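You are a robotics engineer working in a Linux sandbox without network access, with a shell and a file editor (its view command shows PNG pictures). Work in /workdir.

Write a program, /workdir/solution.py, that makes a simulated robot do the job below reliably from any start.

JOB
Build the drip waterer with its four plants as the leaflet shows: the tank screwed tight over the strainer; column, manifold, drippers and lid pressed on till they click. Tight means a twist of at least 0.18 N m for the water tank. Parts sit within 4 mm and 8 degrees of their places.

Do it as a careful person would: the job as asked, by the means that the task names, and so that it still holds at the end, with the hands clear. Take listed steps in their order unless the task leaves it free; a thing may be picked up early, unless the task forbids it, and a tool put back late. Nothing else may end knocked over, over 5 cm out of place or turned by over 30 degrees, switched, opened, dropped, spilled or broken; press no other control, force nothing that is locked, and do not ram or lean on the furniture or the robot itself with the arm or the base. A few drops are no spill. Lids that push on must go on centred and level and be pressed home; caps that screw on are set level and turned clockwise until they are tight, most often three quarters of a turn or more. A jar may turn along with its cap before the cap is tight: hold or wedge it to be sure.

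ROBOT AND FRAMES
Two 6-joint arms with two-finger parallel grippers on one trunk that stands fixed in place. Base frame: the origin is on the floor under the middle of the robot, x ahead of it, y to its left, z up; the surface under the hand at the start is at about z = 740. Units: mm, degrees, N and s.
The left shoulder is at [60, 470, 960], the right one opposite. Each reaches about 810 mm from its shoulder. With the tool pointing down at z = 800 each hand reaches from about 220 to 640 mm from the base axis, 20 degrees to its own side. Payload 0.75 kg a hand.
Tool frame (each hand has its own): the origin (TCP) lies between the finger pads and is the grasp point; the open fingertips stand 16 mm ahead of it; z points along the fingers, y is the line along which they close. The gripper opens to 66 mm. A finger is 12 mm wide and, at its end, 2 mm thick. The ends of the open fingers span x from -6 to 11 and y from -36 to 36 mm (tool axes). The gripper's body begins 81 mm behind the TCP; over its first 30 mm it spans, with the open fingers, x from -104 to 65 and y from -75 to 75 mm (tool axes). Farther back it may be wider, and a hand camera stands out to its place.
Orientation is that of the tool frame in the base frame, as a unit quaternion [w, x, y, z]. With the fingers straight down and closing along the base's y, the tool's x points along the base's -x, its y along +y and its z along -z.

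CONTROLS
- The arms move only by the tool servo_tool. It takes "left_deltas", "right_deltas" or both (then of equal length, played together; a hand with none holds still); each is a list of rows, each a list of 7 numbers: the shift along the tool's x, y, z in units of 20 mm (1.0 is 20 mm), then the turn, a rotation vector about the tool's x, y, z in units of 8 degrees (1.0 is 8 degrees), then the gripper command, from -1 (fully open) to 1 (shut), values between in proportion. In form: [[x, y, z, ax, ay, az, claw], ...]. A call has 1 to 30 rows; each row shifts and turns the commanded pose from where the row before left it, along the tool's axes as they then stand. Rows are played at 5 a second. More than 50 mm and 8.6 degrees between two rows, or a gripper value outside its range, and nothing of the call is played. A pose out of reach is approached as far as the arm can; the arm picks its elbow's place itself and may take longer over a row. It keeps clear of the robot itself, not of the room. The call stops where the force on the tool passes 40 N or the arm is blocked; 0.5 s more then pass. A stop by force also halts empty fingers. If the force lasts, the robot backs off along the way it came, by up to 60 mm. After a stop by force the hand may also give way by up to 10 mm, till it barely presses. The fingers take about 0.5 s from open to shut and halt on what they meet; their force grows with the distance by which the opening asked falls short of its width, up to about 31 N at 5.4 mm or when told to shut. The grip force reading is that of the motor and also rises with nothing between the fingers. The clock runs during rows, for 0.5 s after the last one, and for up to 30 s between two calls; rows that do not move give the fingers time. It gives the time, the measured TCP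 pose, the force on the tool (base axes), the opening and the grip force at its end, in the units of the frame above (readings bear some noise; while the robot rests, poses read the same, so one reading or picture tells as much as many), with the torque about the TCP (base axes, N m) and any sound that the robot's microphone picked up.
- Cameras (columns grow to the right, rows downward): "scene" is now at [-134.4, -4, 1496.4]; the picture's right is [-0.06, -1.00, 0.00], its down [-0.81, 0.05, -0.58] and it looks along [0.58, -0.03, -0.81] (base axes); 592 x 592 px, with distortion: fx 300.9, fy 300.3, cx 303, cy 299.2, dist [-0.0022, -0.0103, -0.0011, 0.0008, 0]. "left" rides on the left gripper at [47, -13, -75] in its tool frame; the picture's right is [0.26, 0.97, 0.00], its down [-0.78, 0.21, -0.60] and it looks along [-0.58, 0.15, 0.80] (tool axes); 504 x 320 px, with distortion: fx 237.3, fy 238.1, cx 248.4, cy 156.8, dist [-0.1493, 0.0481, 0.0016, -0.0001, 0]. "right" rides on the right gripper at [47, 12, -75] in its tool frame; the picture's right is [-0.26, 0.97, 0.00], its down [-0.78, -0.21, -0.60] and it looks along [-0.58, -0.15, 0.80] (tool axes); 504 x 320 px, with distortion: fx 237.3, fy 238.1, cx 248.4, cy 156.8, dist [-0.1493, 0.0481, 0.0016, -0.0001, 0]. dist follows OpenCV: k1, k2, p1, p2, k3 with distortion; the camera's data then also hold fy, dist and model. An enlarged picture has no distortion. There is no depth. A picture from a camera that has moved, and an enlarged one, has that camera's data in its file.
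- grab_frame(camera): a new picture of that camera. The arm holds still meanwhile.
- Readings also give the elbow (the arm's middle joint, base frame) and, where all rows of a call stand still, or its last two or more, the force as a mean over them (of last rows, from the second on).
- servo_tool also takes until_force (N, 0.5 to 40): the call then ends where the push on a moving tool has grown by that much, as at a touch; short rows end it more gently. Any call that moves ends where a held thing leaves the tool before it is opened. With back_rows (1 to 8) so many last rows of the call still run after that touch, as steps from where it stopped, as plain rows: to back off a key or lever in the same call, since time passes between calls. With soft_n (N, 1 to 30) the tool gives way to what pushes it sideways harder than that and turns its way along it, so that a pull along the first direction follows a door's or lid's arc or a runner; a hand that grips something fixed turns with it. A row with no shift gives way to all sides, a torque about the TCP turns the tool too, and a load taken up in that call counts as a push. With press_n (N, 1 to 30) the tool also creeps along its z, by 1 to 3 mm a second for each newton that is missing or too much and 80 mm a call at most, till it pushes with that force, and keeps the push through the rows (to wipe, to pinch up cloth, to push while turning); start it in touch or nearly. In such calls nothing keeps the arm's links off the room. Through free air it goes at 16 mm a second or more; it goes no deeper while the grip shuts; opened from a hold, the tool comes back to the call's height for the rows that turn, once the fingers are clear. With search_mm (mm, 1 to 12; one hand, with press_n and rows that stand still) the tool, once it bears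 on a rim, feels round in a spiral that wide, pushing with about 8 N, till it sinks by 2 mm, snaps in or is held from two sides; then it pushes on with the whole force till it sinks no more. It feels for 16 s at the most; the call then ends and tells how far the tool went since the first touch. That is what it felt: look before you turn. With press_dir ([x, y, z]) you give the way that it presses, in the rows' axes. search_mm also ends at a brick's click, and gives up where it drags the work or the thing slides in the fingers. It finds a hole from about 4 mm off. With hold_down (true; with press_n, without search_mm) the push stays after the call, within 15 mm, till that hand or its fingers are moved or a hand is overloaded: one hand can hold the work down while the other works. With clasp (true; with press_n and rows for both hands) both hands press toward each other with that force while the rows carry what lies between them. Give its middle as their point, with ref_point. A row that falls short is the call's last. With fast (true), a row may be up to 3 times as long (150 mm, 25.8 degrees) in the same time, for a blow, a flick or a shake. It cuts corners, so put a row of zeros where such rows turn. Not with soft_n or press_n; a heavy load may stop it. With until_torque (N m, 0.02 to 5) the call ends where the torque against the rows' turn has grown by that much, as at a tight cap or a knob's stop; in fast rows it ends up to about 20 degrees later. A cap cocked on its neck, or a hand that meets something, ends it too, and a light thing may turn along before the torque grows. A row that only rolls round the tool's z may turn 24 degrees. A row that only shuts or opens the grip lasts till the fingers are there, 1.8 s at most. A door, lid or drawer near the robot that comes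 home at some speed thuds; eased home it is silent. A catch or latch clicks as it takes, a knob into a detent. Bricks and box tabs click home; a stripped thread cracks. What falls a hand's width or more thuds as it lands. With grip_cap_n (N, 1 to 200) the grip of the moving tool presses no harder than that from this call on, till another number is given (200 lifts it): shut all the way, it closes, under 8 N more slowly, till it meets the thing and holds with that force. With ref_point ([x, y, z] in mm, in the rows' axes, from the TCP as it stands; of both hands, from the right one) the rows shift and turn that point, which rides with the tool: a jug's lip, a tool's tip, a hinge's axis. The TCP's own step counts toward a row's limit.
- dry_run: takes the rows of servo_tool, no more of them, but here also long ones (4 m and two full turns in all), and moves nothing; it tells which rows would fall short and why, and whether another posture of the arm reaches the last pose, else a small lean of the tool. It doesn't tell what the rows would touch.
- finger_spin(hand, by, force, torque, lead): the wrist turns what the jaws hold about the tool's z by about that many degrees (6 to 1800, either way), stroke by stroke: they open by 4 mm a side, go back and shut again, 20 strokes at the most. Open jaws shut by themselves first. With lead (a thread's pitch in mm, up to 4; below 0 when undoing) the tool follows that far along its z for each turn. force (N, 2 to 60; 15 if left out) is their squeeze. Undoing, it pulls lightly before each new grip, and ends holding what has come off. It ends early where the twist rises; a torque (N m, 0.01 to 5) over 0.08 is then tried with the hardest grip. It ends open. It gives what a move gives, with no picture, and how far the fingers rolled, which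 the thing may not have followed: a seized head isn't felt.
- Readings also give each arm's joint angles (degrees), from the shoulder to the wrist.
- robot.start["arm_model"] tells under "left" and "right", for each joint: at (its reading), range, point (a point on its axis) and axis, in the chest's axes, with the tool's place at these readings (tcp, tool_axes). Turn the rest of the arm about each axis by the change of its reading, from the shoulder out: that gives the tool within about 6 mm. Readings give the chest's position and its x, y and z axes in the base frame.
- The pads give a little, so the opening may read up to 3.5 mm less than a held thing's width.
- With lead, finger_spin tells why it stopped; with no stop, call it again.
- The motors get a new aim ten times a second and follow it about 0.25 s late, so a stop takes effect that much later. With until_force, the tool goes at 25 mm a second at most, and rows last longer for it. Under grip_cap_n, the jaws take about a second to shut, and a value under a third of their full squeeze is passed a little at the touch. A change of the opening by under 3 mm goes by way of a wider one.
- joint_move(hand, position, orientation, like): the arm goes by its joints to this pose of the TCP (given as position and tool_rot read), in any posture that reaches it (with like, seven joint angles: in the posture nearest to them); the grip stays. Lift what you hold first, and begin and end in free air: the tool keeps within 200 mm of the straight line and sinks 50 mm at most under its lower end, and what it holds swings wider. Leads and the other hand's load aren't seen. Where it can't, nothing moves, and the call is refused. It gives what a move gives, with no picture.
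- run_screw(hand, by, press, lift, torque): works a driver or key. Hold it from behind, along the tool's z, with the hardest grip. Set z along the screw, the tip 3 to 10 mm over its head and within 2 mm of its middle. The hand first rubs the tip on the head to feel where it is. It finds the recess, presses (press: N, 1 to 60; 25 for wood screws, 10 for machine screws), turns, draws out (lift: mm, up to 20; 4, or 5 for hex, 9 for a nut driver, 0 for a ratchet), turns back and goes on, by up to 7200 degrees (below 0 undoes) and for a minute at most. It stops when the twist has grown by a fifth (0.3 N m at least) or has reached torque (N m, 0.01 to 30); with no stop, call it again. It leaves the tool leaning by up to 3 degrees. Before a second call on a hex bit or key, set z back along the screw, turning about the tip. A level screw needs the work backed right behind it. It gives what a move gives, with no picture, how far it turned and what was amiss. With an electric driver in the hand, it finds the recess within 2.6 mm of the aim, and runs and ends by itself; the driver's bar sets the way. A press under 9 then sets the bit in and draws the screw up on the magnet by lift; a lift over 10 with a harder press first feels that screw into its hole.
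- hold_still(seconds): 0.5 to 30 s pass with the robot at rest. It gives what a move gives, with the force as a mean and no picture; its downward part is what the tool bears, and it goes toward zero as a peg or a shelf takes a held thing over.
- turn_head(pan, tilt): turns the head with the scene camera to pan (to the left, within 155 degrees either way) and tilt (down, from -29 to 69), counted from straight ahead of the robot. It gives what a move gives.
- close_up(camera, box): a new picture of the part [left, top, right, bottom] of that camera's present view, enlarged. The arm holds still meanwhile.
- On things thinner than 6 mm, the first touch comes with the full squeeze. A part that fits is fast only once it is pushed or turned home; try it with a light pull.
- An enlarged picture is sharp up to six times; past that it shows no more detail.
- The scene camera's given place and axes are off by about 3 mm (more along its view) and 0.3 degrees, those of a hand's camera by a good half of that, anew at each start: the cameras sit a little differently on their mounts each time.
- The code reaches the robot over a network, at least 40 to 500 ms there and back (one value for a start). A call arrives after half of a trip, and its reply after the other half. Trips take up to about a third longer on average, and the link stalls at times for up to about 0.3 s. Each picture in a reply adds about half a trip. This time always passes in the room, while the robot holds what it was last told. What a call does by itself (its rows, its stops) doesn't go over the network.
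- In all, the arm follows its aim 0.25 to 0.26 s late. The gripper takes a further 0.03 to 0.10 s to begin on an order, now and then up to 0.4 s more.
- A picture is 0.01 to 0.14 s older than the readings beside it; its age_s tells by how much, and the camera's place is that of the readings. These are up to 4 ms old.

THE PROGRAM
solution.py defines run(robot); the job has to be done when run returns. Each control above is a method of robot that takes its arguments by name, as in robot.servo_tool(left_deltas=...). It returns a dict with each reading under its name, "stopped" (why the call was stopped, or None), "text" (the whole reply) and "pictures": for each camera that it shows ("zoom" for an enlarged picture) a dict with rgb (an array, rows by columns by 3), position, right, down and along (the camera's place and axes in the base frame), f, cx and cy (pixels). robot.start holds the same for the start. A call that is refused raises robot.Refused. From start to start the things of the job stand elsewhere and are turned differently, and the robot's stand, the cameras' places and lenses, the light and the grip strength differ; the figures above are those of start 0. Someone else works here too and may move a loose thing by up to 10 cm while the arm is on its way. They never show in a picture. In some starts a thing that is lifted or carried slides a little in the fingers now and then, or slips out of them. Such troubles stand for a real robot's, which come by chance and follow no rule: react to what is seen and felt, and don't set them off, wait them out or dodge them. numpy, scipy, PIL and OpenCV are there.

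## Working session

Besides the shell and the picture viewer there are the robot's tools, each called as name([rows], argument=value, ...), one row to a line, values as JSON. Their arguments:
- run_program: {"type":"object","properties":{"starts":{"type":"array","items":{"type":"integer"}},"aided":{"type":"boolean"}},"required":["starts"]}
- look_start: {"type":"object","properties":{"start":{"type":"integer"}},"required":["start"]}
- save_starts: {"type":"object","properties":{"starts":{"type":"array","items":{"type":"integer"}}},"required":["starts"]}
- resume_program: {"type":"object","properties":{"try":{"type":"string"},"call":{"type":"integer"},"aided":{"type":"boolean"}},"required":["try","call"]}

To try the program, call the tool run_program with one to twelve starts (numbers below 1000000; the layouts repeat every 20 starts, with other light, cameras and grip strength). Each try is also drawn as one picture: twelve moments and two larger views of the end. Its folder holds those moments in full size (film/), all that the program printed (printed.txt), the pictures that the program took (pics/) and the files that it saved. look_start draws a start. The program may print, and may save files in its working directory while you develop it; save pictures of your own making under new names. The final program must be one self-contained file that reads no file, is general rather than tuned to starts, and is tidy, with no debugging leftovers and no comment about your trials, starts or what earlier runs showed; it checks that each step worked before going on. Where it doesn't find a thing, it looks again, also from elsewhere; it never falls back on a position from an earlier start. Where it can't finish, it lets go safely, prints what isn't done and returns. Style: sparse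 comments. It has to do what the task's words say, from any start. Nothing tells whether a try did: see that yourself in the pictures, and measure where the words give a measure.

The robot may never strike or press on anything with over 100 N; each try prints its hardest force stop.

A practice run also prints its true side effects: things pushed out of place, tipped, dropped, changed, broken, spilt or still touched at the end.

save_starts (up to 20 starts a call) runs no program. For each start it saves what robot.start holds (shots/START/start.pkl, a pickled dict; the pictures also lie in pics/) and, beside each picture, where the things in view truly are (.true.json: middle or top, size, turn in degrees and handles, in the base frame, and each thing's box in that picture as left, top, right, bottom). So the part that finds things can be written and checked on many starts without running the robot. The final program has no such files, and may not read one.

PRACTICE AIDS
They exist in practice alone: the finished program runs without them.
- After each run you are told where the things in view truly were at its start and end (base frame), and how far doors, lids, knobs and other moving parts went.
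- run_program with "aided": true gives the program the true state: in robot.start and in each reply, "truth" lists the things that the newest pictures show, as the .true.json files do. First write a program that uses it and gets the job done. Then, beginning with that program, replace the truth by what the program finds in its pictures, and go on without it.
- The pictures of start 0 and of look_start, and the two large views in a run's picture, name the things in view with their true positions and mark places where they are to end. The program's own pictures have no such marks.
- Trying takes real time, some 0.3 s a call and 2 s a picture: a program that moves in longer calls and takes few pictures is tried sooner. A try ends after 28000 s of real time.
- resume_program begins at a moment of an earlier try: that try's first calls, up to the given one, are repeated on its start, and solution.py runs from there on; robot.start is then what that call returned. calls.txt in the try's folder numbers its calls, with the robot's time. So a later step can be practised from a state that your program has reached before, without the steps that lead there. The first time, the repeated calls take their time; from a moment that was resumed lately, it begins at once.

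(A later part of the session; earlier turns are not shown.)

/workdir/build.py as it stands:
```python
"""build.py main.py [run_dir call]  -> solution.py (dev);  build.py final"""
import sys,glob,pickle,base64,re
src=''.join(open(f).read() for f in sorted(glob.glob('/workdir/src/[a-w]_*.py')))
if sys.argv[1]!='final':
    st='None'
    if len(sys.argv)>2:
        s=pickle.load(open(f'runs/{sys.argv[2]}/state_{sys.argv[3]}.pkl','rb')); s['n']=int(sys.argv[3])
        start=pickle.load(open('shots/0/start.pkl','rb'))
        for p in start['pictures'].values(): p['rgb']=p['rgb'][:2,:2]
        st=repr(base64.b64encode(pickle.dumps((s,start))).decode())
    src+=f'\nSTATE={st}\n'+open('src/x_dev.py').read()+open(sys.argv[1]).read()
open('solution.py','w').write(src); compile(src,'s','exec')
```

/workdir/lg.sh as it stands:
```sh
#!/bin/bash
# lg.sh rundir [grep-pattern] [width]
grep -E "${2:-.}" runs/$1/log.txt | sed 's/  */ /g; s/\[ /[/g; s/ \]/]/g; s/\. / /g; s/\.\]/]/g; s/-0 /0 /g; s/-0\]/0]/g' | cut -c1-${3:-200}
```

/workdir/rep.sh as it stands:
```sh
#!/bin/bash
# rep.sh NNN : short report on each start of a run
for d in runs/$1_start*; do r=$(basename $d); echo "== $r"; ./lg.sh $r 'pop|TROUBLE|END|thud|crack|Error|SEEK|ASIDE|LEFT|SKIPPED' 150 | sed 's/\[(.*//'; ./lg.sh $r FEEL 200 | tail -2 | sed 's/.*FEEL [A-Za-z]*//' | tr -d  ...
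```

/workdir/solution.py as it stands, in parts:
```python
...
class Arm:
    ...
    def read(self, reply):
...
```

```bash
cd /workdir && ./rep.sh 030 | head -200
```

```text
== 030_start27
[49] TROUBLE column: the left arm was stopped: dropped on purpose
[59] SEEK found column mid [468.3 184.3 767.6] tilt 104 dir 176 20.3s 
[477] !! servo_tool 853.3 ['heard: thud']
[478] TROUBLE strainer: the right arm was stopped: dropped on purpose
[494] SEEK found strainer mid [390.7 -389.1 795.6] tilt 0 dir -71 11.2s 
[785] LEFT []
[785] END wall 1295 cpu 159 t 1385.5
0.01 -0.03 -0.01 0.05 0 -0.05 -0.07] [-0.02 0.08 0.01 0 0.09 0.15 0.19 0.2 0.27 0.29 0.27] crown [-0.6 0.3 0][0 0 -0.5] t 1371.6
== 030_start28
[48] TROUBLE column: the left arm was stopped: dropped on purpose
[58] SEEK found column mid [496.5 157.3 795.2] tilt 0 dir -123 19.9s 
[245] TROUBLE manifold: the right arm was stopped: dropped on purpose
[255] SEEK found manifold mid [547.1 -240.2 767.3] tilt 0 dir 110 11.8s 
[427] !! servo_tool 889.0 ['heard: thud']
[428] TROUBLE dripper: the right arm was stopped: dropped on purpose
[438] SEEK found dripper mid [452 -93.6 754.4] tilt 111 dir -121 4.9s 
[483] TROUBLE dripper: the dripper is not home
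[562] TROUBLE tank: the right arm was stopped: dropped on purpose
[572] SEEK found tank mid [622.2 -242.2 787] tilt 0 dir -171 10.4s 
[816] TROUBLE lid: the lid or a part beside it is not where it was
[826] SEEK found lid mid [461 -323.7 762.2] tilt 1 dir -170 4.9s 
[842] TROUBLE lid: the right arm was stopped: dropped on purpose
[852] SEEK found lid mid [461.9 -320.9 762.2] tilt 0 dir -152 5.0s 
[901] LEFT []
[901] END wall 1649 cpu 212 t 1864.3
 [-0.02 -0.01 0.01 -0.04 -0.02 0.07 0.14 0.2 0.17 0.18 0.25] [0.28 0.28 0.3] crown [-0.6 0.1 0][0 0 -0.4] t 1849.1
== 030_start29
[157] TROUBLE pot: the left arm was stopped: dropped on purpose
[167] SEEK found pot mid [532.6 355.4 783.2] tilt 0 dir 106 25.6s 
[211] !! servo_tool 430.8 ['heard: thud']
[212] TROUBLE pot: the left arm was stopped: dropped on purpose
[222] SEEK found pot mid [523.2 59.9 786.7] tilt 0 dir 107 24.0s 
[256] TROUBLE manifold: the right arm was stopped: dropped on purpose
[266] SEEK found manifold mid [552.2 -137.3 762.1] tilt 13 dir -28 11.3s 
[440] TROUBLE dripper: the right arm was stopped: dropped on purpose
[450] SEEK found dripper mid [435 -212.6 772.3] tilt 2 dir -167 4.4s 
[487] SKIPPED strainer
[502] TROUBLE tank: the strainer is no longer in its seat
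[502] ASIDE tank right w53 c0.3 [527 -13 964] head 40 lean 45 q [43 34 69 -2 34 7] cost 0.5 -> [636 -271 804] head 50 lean 45 q [8 46 82 68 33 -92] co
[519] TROUBLE strainer: the strainer was not found
[527] SEEK found strainer mid [378.4 -405 778.7] tilt 0 dir 161 5.2s 
[543] !! servo_tool 1071.7 ['heard: thud']
[544] TROUBLE strainer: the right arm was stopped: dropped on purpose
[562] SEEK found strainer mid [402.2 -331.3 795.7] tilt 4 dir 20 12.6s 
[836] TROUBLE lid: the right arm was stopped: dropped on purpose
[846] SEEK found lid mid [517.9 -243.1 761.8] tilt 0 dir 173 5.4s 
[885] LEFT []
[885] END wall 1556 cpu 245 t 1692.8
.01 -0.02 -0.06 -0.03] [0.01 -0.01 0.01 0.03 0.07 0.15 0.17 0.21 0.22 0.21 0.26 0.27 0.28] crown [0.3 0.1 0][0 0 0.2] t 1679.1
== 030_start30
[190] TROUBLE pot: the left arm was stopped: dropped on purpose
[200] SEEK found pot mid [566.7 270.6 783.8] tilt 0 dir -164 26.1s 
[246] !! servo_tool 499.9 ['heard: thud']
[247] TROUBLE manifold: the right arm was stopped: dropped on purpose
[257] SEEK found manifold mid [523.4 -345.9 767.1] tilt 0 dir 76 11.4s 
[347] !! servo_tool 687.4 ['heard: thud']
[348] TROUBLE dripper: the right arm was stopped: dropped on purpose
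[358] SEEK found dripper mid [568.5 -223.4 756.9] tilt 90 dir 178 4.5s 
[402] TROUBLE dripper: the dripper is not home
[506] SKIPPED strainer
[521] TROUBLE tank: the right arm was stopped: dropped on purpose
[557] SEEK LOST tank mid [521 -9.7 780] tilt 0 dir 0 46.7s 
[560] TROUBLE tank: the tank was not found
[590] SEEK LOST tank mid [521 -9.7 780] tilt 0 dir 0 35.5s 
[593] TROUBLE tank: the tank was not found
[604] SEEK found tank mid [530.7 -47.5 840.8] tilt 0 dir 160 11.9s 
[615] TROUBLE tank: the tank is not at the fingers
[643] SEEK LOST tank mid [533.4 -44.1 780] tilt 0 dir 0 23.8s 
[646] TROUBLE tank: the tank was not found
[677] SEEK LOST tank mid [533.4 -44.1 780] tilt 0 dir 0 39.1s 
[680] TROUBLE tank: the tank was not found
[708] SEEK LOST tank mid [533.4 -44.1 780] tilt 0 dir 0 36.3s 
[711] TROUBLE tank: the tank was not found
[713] TROUBLE Stopped the tank could not be fitted
[713] LEFT ['tank', 'lid']
[713] END wall 1512 cpu 349 t 1711.9
== 030_start31
[228] !! servo_tool 401.8 ['heard: thud']
[229] TROUBLE manifold: the right arm was stopped: dropped on purpose
[239] SEEK found manifold mid [551.4 -347.7 767] tilt 0 dir 95 12.1s 
[333] !! servo_tool 586.4 ['heard: thud']
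[334] TROUBLE dripper: the right arm was stopped: dropped on purpose
[344] SEEK found dripper mid [472.9 -194.6 757.1] tilt 90 dir -135 4.6s 
[400] TROUBLE dripper: the dripper is not home
[421] !! servo_tool 740.4 ['heard: pop']
[426] TROUBLE dripper: the dripper is not home
[504] !! servo_tool 883.1 ['heard: thud, thud']
[505] TROUBLE dripper: the right arm was stopped: dropped on purpose
[548] SEEK LOST dripper mid [431.7 -160.8 761] tilt 0 dir 0 28.0s 
[551] TROUBLE dripper: the dripper was not found
[597] SEEK LOST dripper mid [431.7 -160.8 761] tilt 0 dir 0 34.2s 
[602] SEEK found tank mid [610.6 -306.7 789.8] tilt 0 dir 179 10.3s 
[605] TROUBLE dripper: the dripper was not found
[655] SEEK LOST dripper mid [431.7 -160.8 761] tilt 0 dir 0 32.9s 
[658] TROUBLE dripper: the dripper was not found
[706] SEEK LOST dripper mid [431.7 -160.8 761] tilt 0 dir 0 36.9s 
[709] TROUBLE dripper: the dripper was not found
[755] SEEK LOST dripper mid [431.7 -160.8 761] tilt 0 dir 0 35.4s 
[758] TROUBLE dripper: the dripper was not found
[799] SEEK LOST dripper mid [431.7 -160.8 761] tilt 0 dir 0 26.9s 
[802] TROUBLE dripper: the dripper was not found
[804] TROUBLE Stopped the dripper could not be fitted
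[804] SKIPPED strainer
[824] TROUBLE tank: the strainer is no longer in its seat
[824] ASIDE tank right w53 c0.3 [524 -16 965] head 40 lean 45 q [47 36 66 -11 36 7] cost 0.5 -> [610 -305 805] head -19 lean 45 q [28 43 88 -72 35 99]
[838] TROUBLE strainer: the strainer was not found
[846] SEEK found strainer mid [394.9 -431.5 778.4] tilt 1 dir 105 4.9s 
[863] !! servo_tool 2004.5 ['heard: thud']
[864] TROUBLE strainer: the right arm was stopped: dropped on purpose
[874] SEEK found strainer mid [394.6 -430.6 778.4] tilt 1 dir 97 5.0s 
[1146] !! servo_tool 2490.0 ['heard: thud']
[1147] TROUBLE lid: the right arm was stopped: dropped on purpose
[1157] SEEK found lid mid [499.9 -150.5 753.5] tilt 0 dir -175 6.7s 
[1196] LEFT []
[1196] END wall 2225 cpu 406 t 2588.9
2 -0.01 0 -0.04 0.01 0.04 -0.05] [-0.04 -0.01 -0.04 0.05 0.13 0.11 0.2 0.21 0.23 0.3 0.28] crown [-0.6 0 0][0 0 0.3] t 2575.0
== 030_start33
[114] TROUBLE pot: the pot or a part beside it is not where it was
[124] SEEK found pot mid [456.3 215.6 783.6] tilt 0 dir -146 25.5s 
[141] !! servo_tool 335.8 ['heard: thud']
[142] TROUBLE pot: the left arm was stopped: dropped on purpose
[152] SEEK found pot mid [465.3 196.7 783.6] tilt 1 dir -139 25.3s 
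[273] TROUBLE manifold: the right arm was stopped: dropped on purpose
[283] SEEK found manifold mid [552.9 -360.9 767.2] tilt 0 dir 50 11.3s 
[376] !! servo_tool 832.5 ['heard: thud']
[377] TROUBLE dripper: the right arm was stopped: dropped on purpose
[387] SEEK found dripper mid [570 -117.1 761.6] tilt 180 dir 171 4.6s 
[390] TROUBLE dripper: no hand can take the dripper to its place
[398] SEEK found dripper mid [570.1 -117 761.4] tilt 179 dir 134 4.7s 
[401] TROUBLE dripper: no hand can take the dripper to its place
[409] SEEK found dripper mid [570.3 -117 761.2] tilt 179 dir 19 4.6s 
[412] TROUBLE dripper: no hand can take the dripper to its place
[420] SEEK found dripper mid [570 -117 761.4] tilt 180 dir 92 4.7s 
[423] TROUBLE dripper: no hand can take the dripper to its place
[431] SEEK found dripper mid [570 -117.1 761.5] tilt 180 dir 59 4.7s 
[434] TROUBLE dripper: no hand can take the dripper to its place
[442] SEEK found dripper mid [570.1 -117 761.4] tilt 179 dir 113 4.7s 
[445] TROUBLE dripper: no hand can take the dripper to its place
[447] TROUBLE Stopped the dripper could not be fitted
[502] TROUBLE dripper: the right arm was stopped: dropped on purpose
[512] SEEK found dripper mid [393.6 -228.9 771.8] tilt 1 dir -173 5.6s 
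[569] !! servo_tool 1241.2 ['heard: thud']
[570] TROUBLE strainer: the right arm was stopped: dropped on purpose
[580] SEEK found strainer mid [419.5 -145.6 750.7] tilt 91 dir 165 5.5s 
[632] TROUBLE tank: the right arm was stopped: dropped on purpose
[642] SEEK found tank mid [611.7 -83.4 775.3] tilt 103 dir -27 8.9s 
[645] ASIDE tank right w53 c2.6 [621 -91 775] head 55 lean 36 q [29 64 46 23 41 48] cost 2.4 -> [511 -397 779] head 38 lean 25 q [3 30 110 35 25 -124]
[908] !! servo_tool 1923.8 ['heard: thud']
[909] TROUBLE lid: the right arm was stopped: dropped on purpose
[919] SEEK found lid mid [484.1 -223 762.3] tilt 0 dir 108 5.5s 
[962] LEFT []
[962] END wall 1797 cpu 283 t 2036.1
2 -0.01 -0.02 0 0.08 0 0.04] [-0.02 0 0.01 0 0.05 0.16 0.23 0.26 0.22 0.25 0.28 0.27 0.28] crown [-0.5 0.1 0][0 0 -0.6] t 2020.8
```

```bash
cd /workdir && cat src/h_job.py
```

```text
# --------------------------------------------------------------------- job

TRIES, SETBACKS = 7, 4
STROKE = np.linspace(30, -30, 9)  # the hand's headings in one turn of the tank
TIGHT = 0.27                      # N m over the free thread's twist


class Job(Workplace):
    """The leaflet's steps, each checked and, if need be, tried again."""

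    def __init__(self, robot):
        super().__init__(robot)
        self.seats = {}
        for kind in KINDS:
            carrier = self.base if kind in (COLUMN, POT) else self.crown
            self.seats.update({Body("seat", None, upright([*at, kind.seat]), carrier): kind for at in kind.places})

    @property
    def empty_seats(self):
        """In the leaflet's order; of one kind, those far from the hand that brings the parts come first."""
        def order(seat):
            return KINDS.index(self.seats[seat]), -norm(seat.at - self.arms[seat.parent is self.crown].shoulder)

        fitted = [part for part in self.parts if part.home]
        return sorted((seat for seat in self.seats if not any(part.rides_on(seat) for part in fitted)), key=order)

    @property
    def clicked(self):
        return self.heard.count("snap") > self.heard.count("pop")

    def prepare(self):
        for arm in self.arms:
            arm.move(arm.parked, free=False)
            arm.resync()
        self.survey()
        for arm, board in zip(self.arms, self.boards):
            self.travel(arm, facing(arm, self.base.at, 290, 20))
            self.align_camera(arm)
            for target, distance, lean, aside in ((self.base.at, 290, 20, 0), (board.at, 270, 0, 0),
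                                                  (self.base.at + 60 * UP, 170, 30, 30)):
                self.travel(arm, facing(arm, target, distance, lean, aside))
                self.look([self.view(arm.camera)], {})
            self.park(arm)

    def watch(self, plan):
        """Points the other hand's camera at the part's seat, from as near as is safe."""
        arm, goal = self.other(plan.arm), plan.seat.pose @ plan.grip.pose
        worker = np.concatenate([apply(T, plan.arm.hand.shape.cloud) + UP * z
                                 for T in (plan.arm.hand.pose, goal) for z in (-40, 0, 40, 80, 120)])
        arm.opening = OPEN
        for distance in range(250, 420, 20):
            T = facing(arm, apply(plan.seat.pose, UP * plan.part.kind.top / 2), distance, 33)
            if hand_shape(arm.side, OPEN).distance(apply(inverse(T), worker)).min() > 40:
                if norm(T[:3, 3] - arm.hand.at) > 20:
                    self.travel(arm, T)
                return
        self.park(arm)

    def way_in(self, plan):
        """The hand's pose at the grasp, and the shift from there that frees the fingers of the part."""
        part = plan.part
        T = part.pose @ plan.grip.taking
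        out = unit(UP - T[2, 1] * T[:3, 1])
        return T, out * (((apply(part.pose, part.shape.vertices()) - apply(T, plan.grip.pinch)) @ out).max() + 24)

    def approach(self, plan):
        """Brings the open hand to where its camera sees the part well."""
        arm, obstacles = plan.arm, self.obstacles()
        if plan.part.astray:
            self.park(self.other(arm))
        arm.opening = plan.grip.opening
        T, out = self.way_in(plan)
        for back in (55, 30, 0):
            hover = shifted(T, out + 10 * UP - back * T[:3, 2] * [1, 1, 0])
            if self.strain(arm, hover, arm.opening, obstacles) < 6:
                break
        self.tried.append(apply(T, arm.wrist))
        self.travel(arm, hover)

    def grasp(self, plan):
        arm, part, pinch = plan.arm, plan.part, plan.grip.pinch
        doubt = np.array([3, 1.5, 4, 4] if part.astray else [3, 0.5, 0.3, 2])
        views = [self.view(arm.camera), self.view(self.head, part.at + UP * 30, 130)]
        part.lost = self.look(views, {part: part.leeway(*doubt)}).misses(part)
        near = [p for p in self.loose if p is not part and not p.astray and norm(p.at - part.at) < 170]
        for other in near:
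            other.lost = self.confirm(views, other).misses(other)
        if any(p.lost for p in [part] + near):
            raise Trouble(f"the {part.name} or a part beside it is not where it was")
        _, out = self.way_in(plan)
        for shifts, step in (([out, out - 14 * unit(out)], 12), ([0], 4)):
            arm.move(*[shifted(part.pose @ plan.grip.taking, shift) for shift in shifts], step=step)
            part.lost = self.look([self.view(arm.camera)], {part: part.leeway(*doubt / 2)}).misses(part)
            if part.lost:
                raise Trouble(f"the {part.name} is not at the fingers")
        arm.settle(part.pose @ plan.grip.taking, pinch, 1.0, 1.2 if pinch[2] > 10 else 2.5)
        self.close(plan)

    def close(self, plan):
        arm, part = plan.arm, plan.part
        arm.grip(0)
        if not -4.5 < arm.gap - plan.grip.width < 2.5:
            arm.grip(plan.grip.opening)
            part.lost = True
            raise Trouble(f"the fingers missed the {part.name}")
        arm.held, part.grip = part, plan.grip
        part.parent, part.local = arm.hand, inverse(plan.grip.pose)

    def lift(self, arm):
        arm.held.source.local = arm.held.pose
        arm.move(shifted(arm.hand.pose, UP * 30), step=3, free=False)

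    def release(self, arm, seat):
        """Eases the push, but keeps a little of it, lest the part be pulled up again."""
        part, grip = arm.held, arm.held.grip
        arm.press([arm.q], grip.pinch, 1.5)
        arm.held = part.grip = None
        part.attach(seat)
        arm.grip(grip.opening)

    def withdraw(self, arm, kind):
        arm.move(shifted(arm.hand.pose, UP * (kind.top - kind.grip + 24)), step=8)

    def inspect(self, plan, leeway, wide=False):
        """Measures the part against its seat with both hands' cameras."""
        part, arm = plan.part, plan.arm
        centre = apply(plan.seat.pose, UP * part.kind.top / 2)
        views = [self.view(arm.camera), self.view(self.other(arm).camera, centre, 85)]
        if wide:
            views.append(self.view(self.head, self.base.at + 40 * UP, 130))
        free = {part: part.leeway(*leeway), self.base: spread(1.5, 1.5, 0, 0, 0, 1)}
        if any(p.home and p.kind is MANIFOLD for p in self.parts):
            free[self.crown] = spread(0.3, 0.3, 0, 0, 0, 0.8)
        fit = self.look(views, free)
        if fit.misses(self.base):
            raise Trouble("the base is not where it was")
        strainer = next(p for p in self.parts if p.kind is STRAINER)
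        if part.kind is TANK and plan.offset[2] > TANK.depth and fit.misses(strainer, 0.1):
            strainer.home, strainer.lost = False, True
            raise Trouble("the strainer is no longer in its seat")
        return not fit.misses(part)

    def align(self, plan):
        arm, part, clear = plan.arm, plan.part, plan.part.kind.depth + 4
        turn = 0.15 if part.kind is COLUMN else 3  # flat fingers square the column up
        self.travel(arm, plan.aim(clear + 14))
        for attempt in range(5):
            if not (self.inspect(plan, (2, 4, 3, turn), not attempt) or self.inspect(plan, (4, 8, 10, turn), True)):
                raise Trouble(f"the {part.name} is not seen in the fingers")
            if attempt and norm(plan.offset[:2]) < 1.5 and norm(plan.offset[3:]) < 1.5 * DEG:
                break
            if plan.offset[2] < clear - 3:
                arm.move(shifted(arm.hand.pose, UP * (clear + 8 - plan.offset[2])), step=4, free=False)
            arm.move(plan.aim(clear), step=4)
            arm.settle(plan.aim(clear), part.local[:3, 3])
        arm.settle(plan.aim(plan.offset[2]), part.local[:3, 3])

    def lower(self, plan):
        """Feeds the part down its axis, bearing on it and stirring a little wherever it sticks."""
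        arm, kind, force, stuck = plan.arm, plan.part.kind, 0.0, False
        while force <= (kind.push if plan.offset[2] < kind.depth - 3 else 5) and not self.clicked:
            height = plan.offset[2]
            T = plan.aim(max(height - 4, min(height - 1, 0)))
            radius = 0.8 + 0.3 * force * (height > kind.depth - 3)
            stir = [shifted(T, [x, y, 0]) for x, y in compass(radius) if stuck and height > 3]
            arm.press(arm.path_through(stir + [T], 2.5), plan.grip.pinch, force)
            sunk = height - plan.offset[2]
            if kind is MANIFOLD and plan.offset[2] > 2 and not self.clicked:
                self.inspect(plan, (0.5, 0.5, 1, 2))
            stuck = sunk < 1
            force = force + 2.5 if stuck or height < -3 else max(force - 0.5 * max(sunk - 3, 0), 0)
        if not (self.clicked or plan.offset[2] < kind.depth - 3):
            arm.press([arm.q], plan.grip.pinch, 0)
            raise Trouble(f"the {kind.name} did not go in")

    def check(self, plan, height=0.0, wide=False):
        """Finds a part that should rest in its seat at about this height, and tells how high it is."""
        part = plan.part
        part.parent, part.local = plan.seat, upright(UP * height)
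        part.lost = not self.inspect(plan, (2, 2, 3, 3), wide)
        slack = 1.5 if self.clicked else 1
        if part.lost or norm(apply(part.local, UP * part.kind.grip)[:2]) > 3 * slack or tilt_of(part.local) > 6 * slack:
            raise Trouble(f"the {part.name} does not sit straight")
        return plan.offset[2]

    def screw(self, plan, height):
        """Turns the tank clockwise, grip by grip, till its twist stands well above that of the free thread."""
        arm, tank, free, excess = plan.arm, plan.part, [], [0.0]
        grip = grip_on(TANK, 45, TANK.pinch).turned(arm.heading_to(tank.at) - yaw_of(plan.seat.pose))
        plan = replace(plan, grip=grip.turned(STROKE[0]))
        tank.local = upright(UP * height)
        T, out = self.way_in(plan)
        self.travel(arm, shifted(T, out))
        arm.move(T, step=8)
        height = self.check(plan, height)
        for stroke in range(30):
            tank.local = upright(UP * height)
            arm.move(*[tank.pose @ grip.turned(heading).pose for heading in STROKE[4 if stroke else 0::-4]])
            arm.settle(tank.pose @ plan.grip.pose, TANK.pinch)
            axis = upright(tank.at)
            self.close(plan)
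            path = [arm.solve(axis @ upright(0, heading - STROKE[0]) @ inverse(axis) @ arm.hand.pose)
                    for heading in np.linspace(STROKE[0], STROKE[-1], 33)[1:]]
            if height > 3.2:
                arm.press(path[1::2], TANK.pinch, TANK.push)
            tight = height <= 3.2 and self.feel_round(arm, path, free, excess)
            self.release(arm, plan.seat)
            height = self.check(plan, max(height - 0.5, 0))
            if tight and height < 2:
                return self.withdraw(arm, TANK)
            if height > 14 - stroke / 2:
                break
        raise Trouble("the tank did not come tight")

    def feel_round(self, arm, path, free, excess):
        """Turns step by step, and by short steps once the twist rises.

        `free` collects the twists read along each stroke, `excess` what was read beyond their median.
        """
        marks = np.arange(4, len(path) + 1, 4)
        usual = np.median(free or [np.full(len(marks), 0.25)], axis=0)
        done, twists = 0, {}
        while done < len(path):
            step = path[done:done + (1 if excess[-1] > 0.12 else 4 - done % 4)]
            arm.press(step[::-2][::-1], TANK.pinch, TANK.push)
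            done += len(step)
            twists[done] = arm.torque[2]
            excess.append(twists[done] - np.interp(done, marks, usual))
            if excess[-1] > 1.55 * TIGHT or np.mean(excess[-3:]) > TIGHT:
                return True
        free.append([twists[mark] for mark in marks])
        return False

    def set_aside(self, plan):
        """Puts a part down on a spare seat, or back where it came from."""
        arm, part = plan.arm, plan.part
        self.park(self.other(arm))
        if not part.grip:
            self.approach(plan)
            self.grasp(plan)
            self.lift(arm)
        self.travel(arm, plan.aim(36))
        self.look([self.view(arm.camera), self.view(self.head, part.at, 100)], {part: part.leeway(2, 4, 3, 3)})
        arm.settle(plan.aim(30), part.local[:3, 3])
        arm.move(plan.aim(1), step=3, free=False)
        self.release(arm, None)
        part.local, part.astray = plan.seat.pose, True
        self.withdraw(arm, part.kind)

    def make_plan(self, part, seat):
        """A way to the seat; a part that lies awkwardly is first put down elsewhere."""
        plan = self.direct_plan(part, seat)
        if (not plan or plan.cost > 12) and not part.has_entered(seat):
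            for aside in self.aside_plans(part):
                onward = self.direct_plan(part, seat, aside.seat)
                if onward and (not plan or max(aside.cost, onward.cost) + 4 < plan.cost):
                    self.set_aside(aside)
                    plan = self.direct_plan(part, seat)
                    break
        if not plan:
            part.lost = not part.grip
            raise Trouble(f"no hand can take the {part.name} to its place")
        return plan

    def install(self, part, seat):
        entered = part.has_entered(seat)
        if entered:
            part.parent, part.local = seat, upright(apply(inverse(seat.pose), part.at))
        plan = self.make_plan(part, seat)
        if not part.grip:
            self.approach(plan)
        self.watch(plan)
        if not part.grip:
            self.grasp(plan)
        if not entered:
            self.lift(plan.arm)
            self.align(plan)
        self.lower(plan)
        self.release(plan.arm, plan.seat)
        self.withdraw(plan.arm, part.kind)
        if part.kind is TANK:
            self.screw(plan, self.check(plan, np.clip(plan.offset[2], 0, 9)))
        if self.check(plan, wide=True) > 2.8 or (part.kind.clicks and not self.clicked):
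            raise Trouble(f"the {part.name} is not home")
        part.local, part.home = np.eye(4), True

    def stand_back(self, seat, keep):
        """Takes the hands out of the way; one that still carries its part may `keep` it."""
        for arm in self.arms:
            part = arm.held
            if part and arm.gap < EMPTY:
                part.attach(None)
                arm.held, part.grip, part.lost = None, None, True
            elif part and (self.clicked or part.has_entered(seat)):
                self.release(arm, seat)
                self.withdraw(arm, part.kind)
            elif part and not keep:
                for plan in (self.plans(part, [part.source], []) or self.aside_plans(part))[:1]:
                    self.set_aside(plan)
        for arm in self.arms:
            if not arm.held:
                self.park(arm)
                arm.resync()

    def regroup(self, seat, keep):
        """Finds everything anew after a step has gone wrong."""
        self.stand_back(seat, keep)
        views = self.resurvey()
        for part in self.parts:
            if part.lost and not any(arm.held for arm in self.arms):
                self.seek(part, views)
                self.stand_back(seat, keep)

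    def fill(self, seat):
        kind = self.seats[seat]
        part = min((p for p in self.parts if p.kind is kind and not p.home),
                   key=lambda p: (p.lost, min(norm(p.at - arm.shoulder) for arm in self.arms)))
        self.heard, self.tried = "", []
        for attempt in range(TRIES):
            with self.trying(kind.name):
                if attempt:
                    self.regroup(seat, keep=attempt % 3 > 0)
                if part.lost:
                    raise Trouble(f"the {kind.name} was not found")
                return self.install(part, seat)
            if self.empty_seats[0] is not seat:
                return self.finish(seat)
        self.finish(seat)
        raise Trouble(f"the {kind.name} could not be fitted")

    def finish(self, seat):
        for _ in range(3):
            with self.trying("standing back"):
                return self.stand_back(seat, keep=False)

    @contextmanager
    def trying(self, step):
        try:
            yield
        except (Trouble, ValueError, self.robot.Refused) as trouble:
            print(f"{step}: {trouble}")

    def build(self):
        self.prepare()
        for _ in range(len(self.seats) + SETBACKS):
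            for seat in self.empty_seats[:1]:
                self.fill(seat)
                if self.heard.count("pop") > self.heard.count("snap"):
                    print(f"Not done: a part clicked out again while the {self.seats[seat].name} was fitted.")
        self.finish(self.base)


def run(robot):
    job = Job(robot)
    with job.trying("Stopped"):
        job.build()
    left = [job.seats[seat].name for seat in job.empty_seats]
    print("Not fitted: " + ", ".join(left) if left else "All parts are fitted.")
```

```bash
cd /workdir && cp -r src src_030 && python build.py final && wc solution.py && awk 'length>120' solution.py | wc -l && python -c "import ast;ast.parse(open('solution.py').read())" && grep -n "open(\|pickle\|truth" solution.py; head -40 solution.py
```

```text
 1742 10136 83140 solution.py
0
"""Builds the drip waterer: column, pots, manifold, drippers, strainer, tank, lid.

Parts and hands are located by fitting edge models to the pictures of the head
and hand cameras; the same fits teach each arm how far it is from its readings.
"""
from contextlib import contextmanager
from dataclasses import dataclass, replace
from functools import cached_property, lru_cache
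from itertools import chain, combinations, product, zip_longest

import cv2
import numpy as np
from scipy.spatial import ConvexHull, KDTree
from scipy.spatial.transform import Rotation

UP = np.array([0.0, 0.0, 1.0])
DEG = np.pi / 180


class Trouble(Exception):
    """A step did not work."""


# ---------------------------------------------------------------- geometry

def norm(v):
    return float(np.linalg.norm(v))


def unit(v):
    return v / np.maximum(np.linalg.norm(v, axis=-1, keepdims=True), 1e-9)


def damped(matrix, target, damping):
    return np.linalg.solve(matrix.T @ matrix + damping ** 2 * np.eye(matrix.shape[1]), matrix.T @ target)


def rot(vector):
    return cv2.Rodrigues(np.array(vector, float))[0]
```

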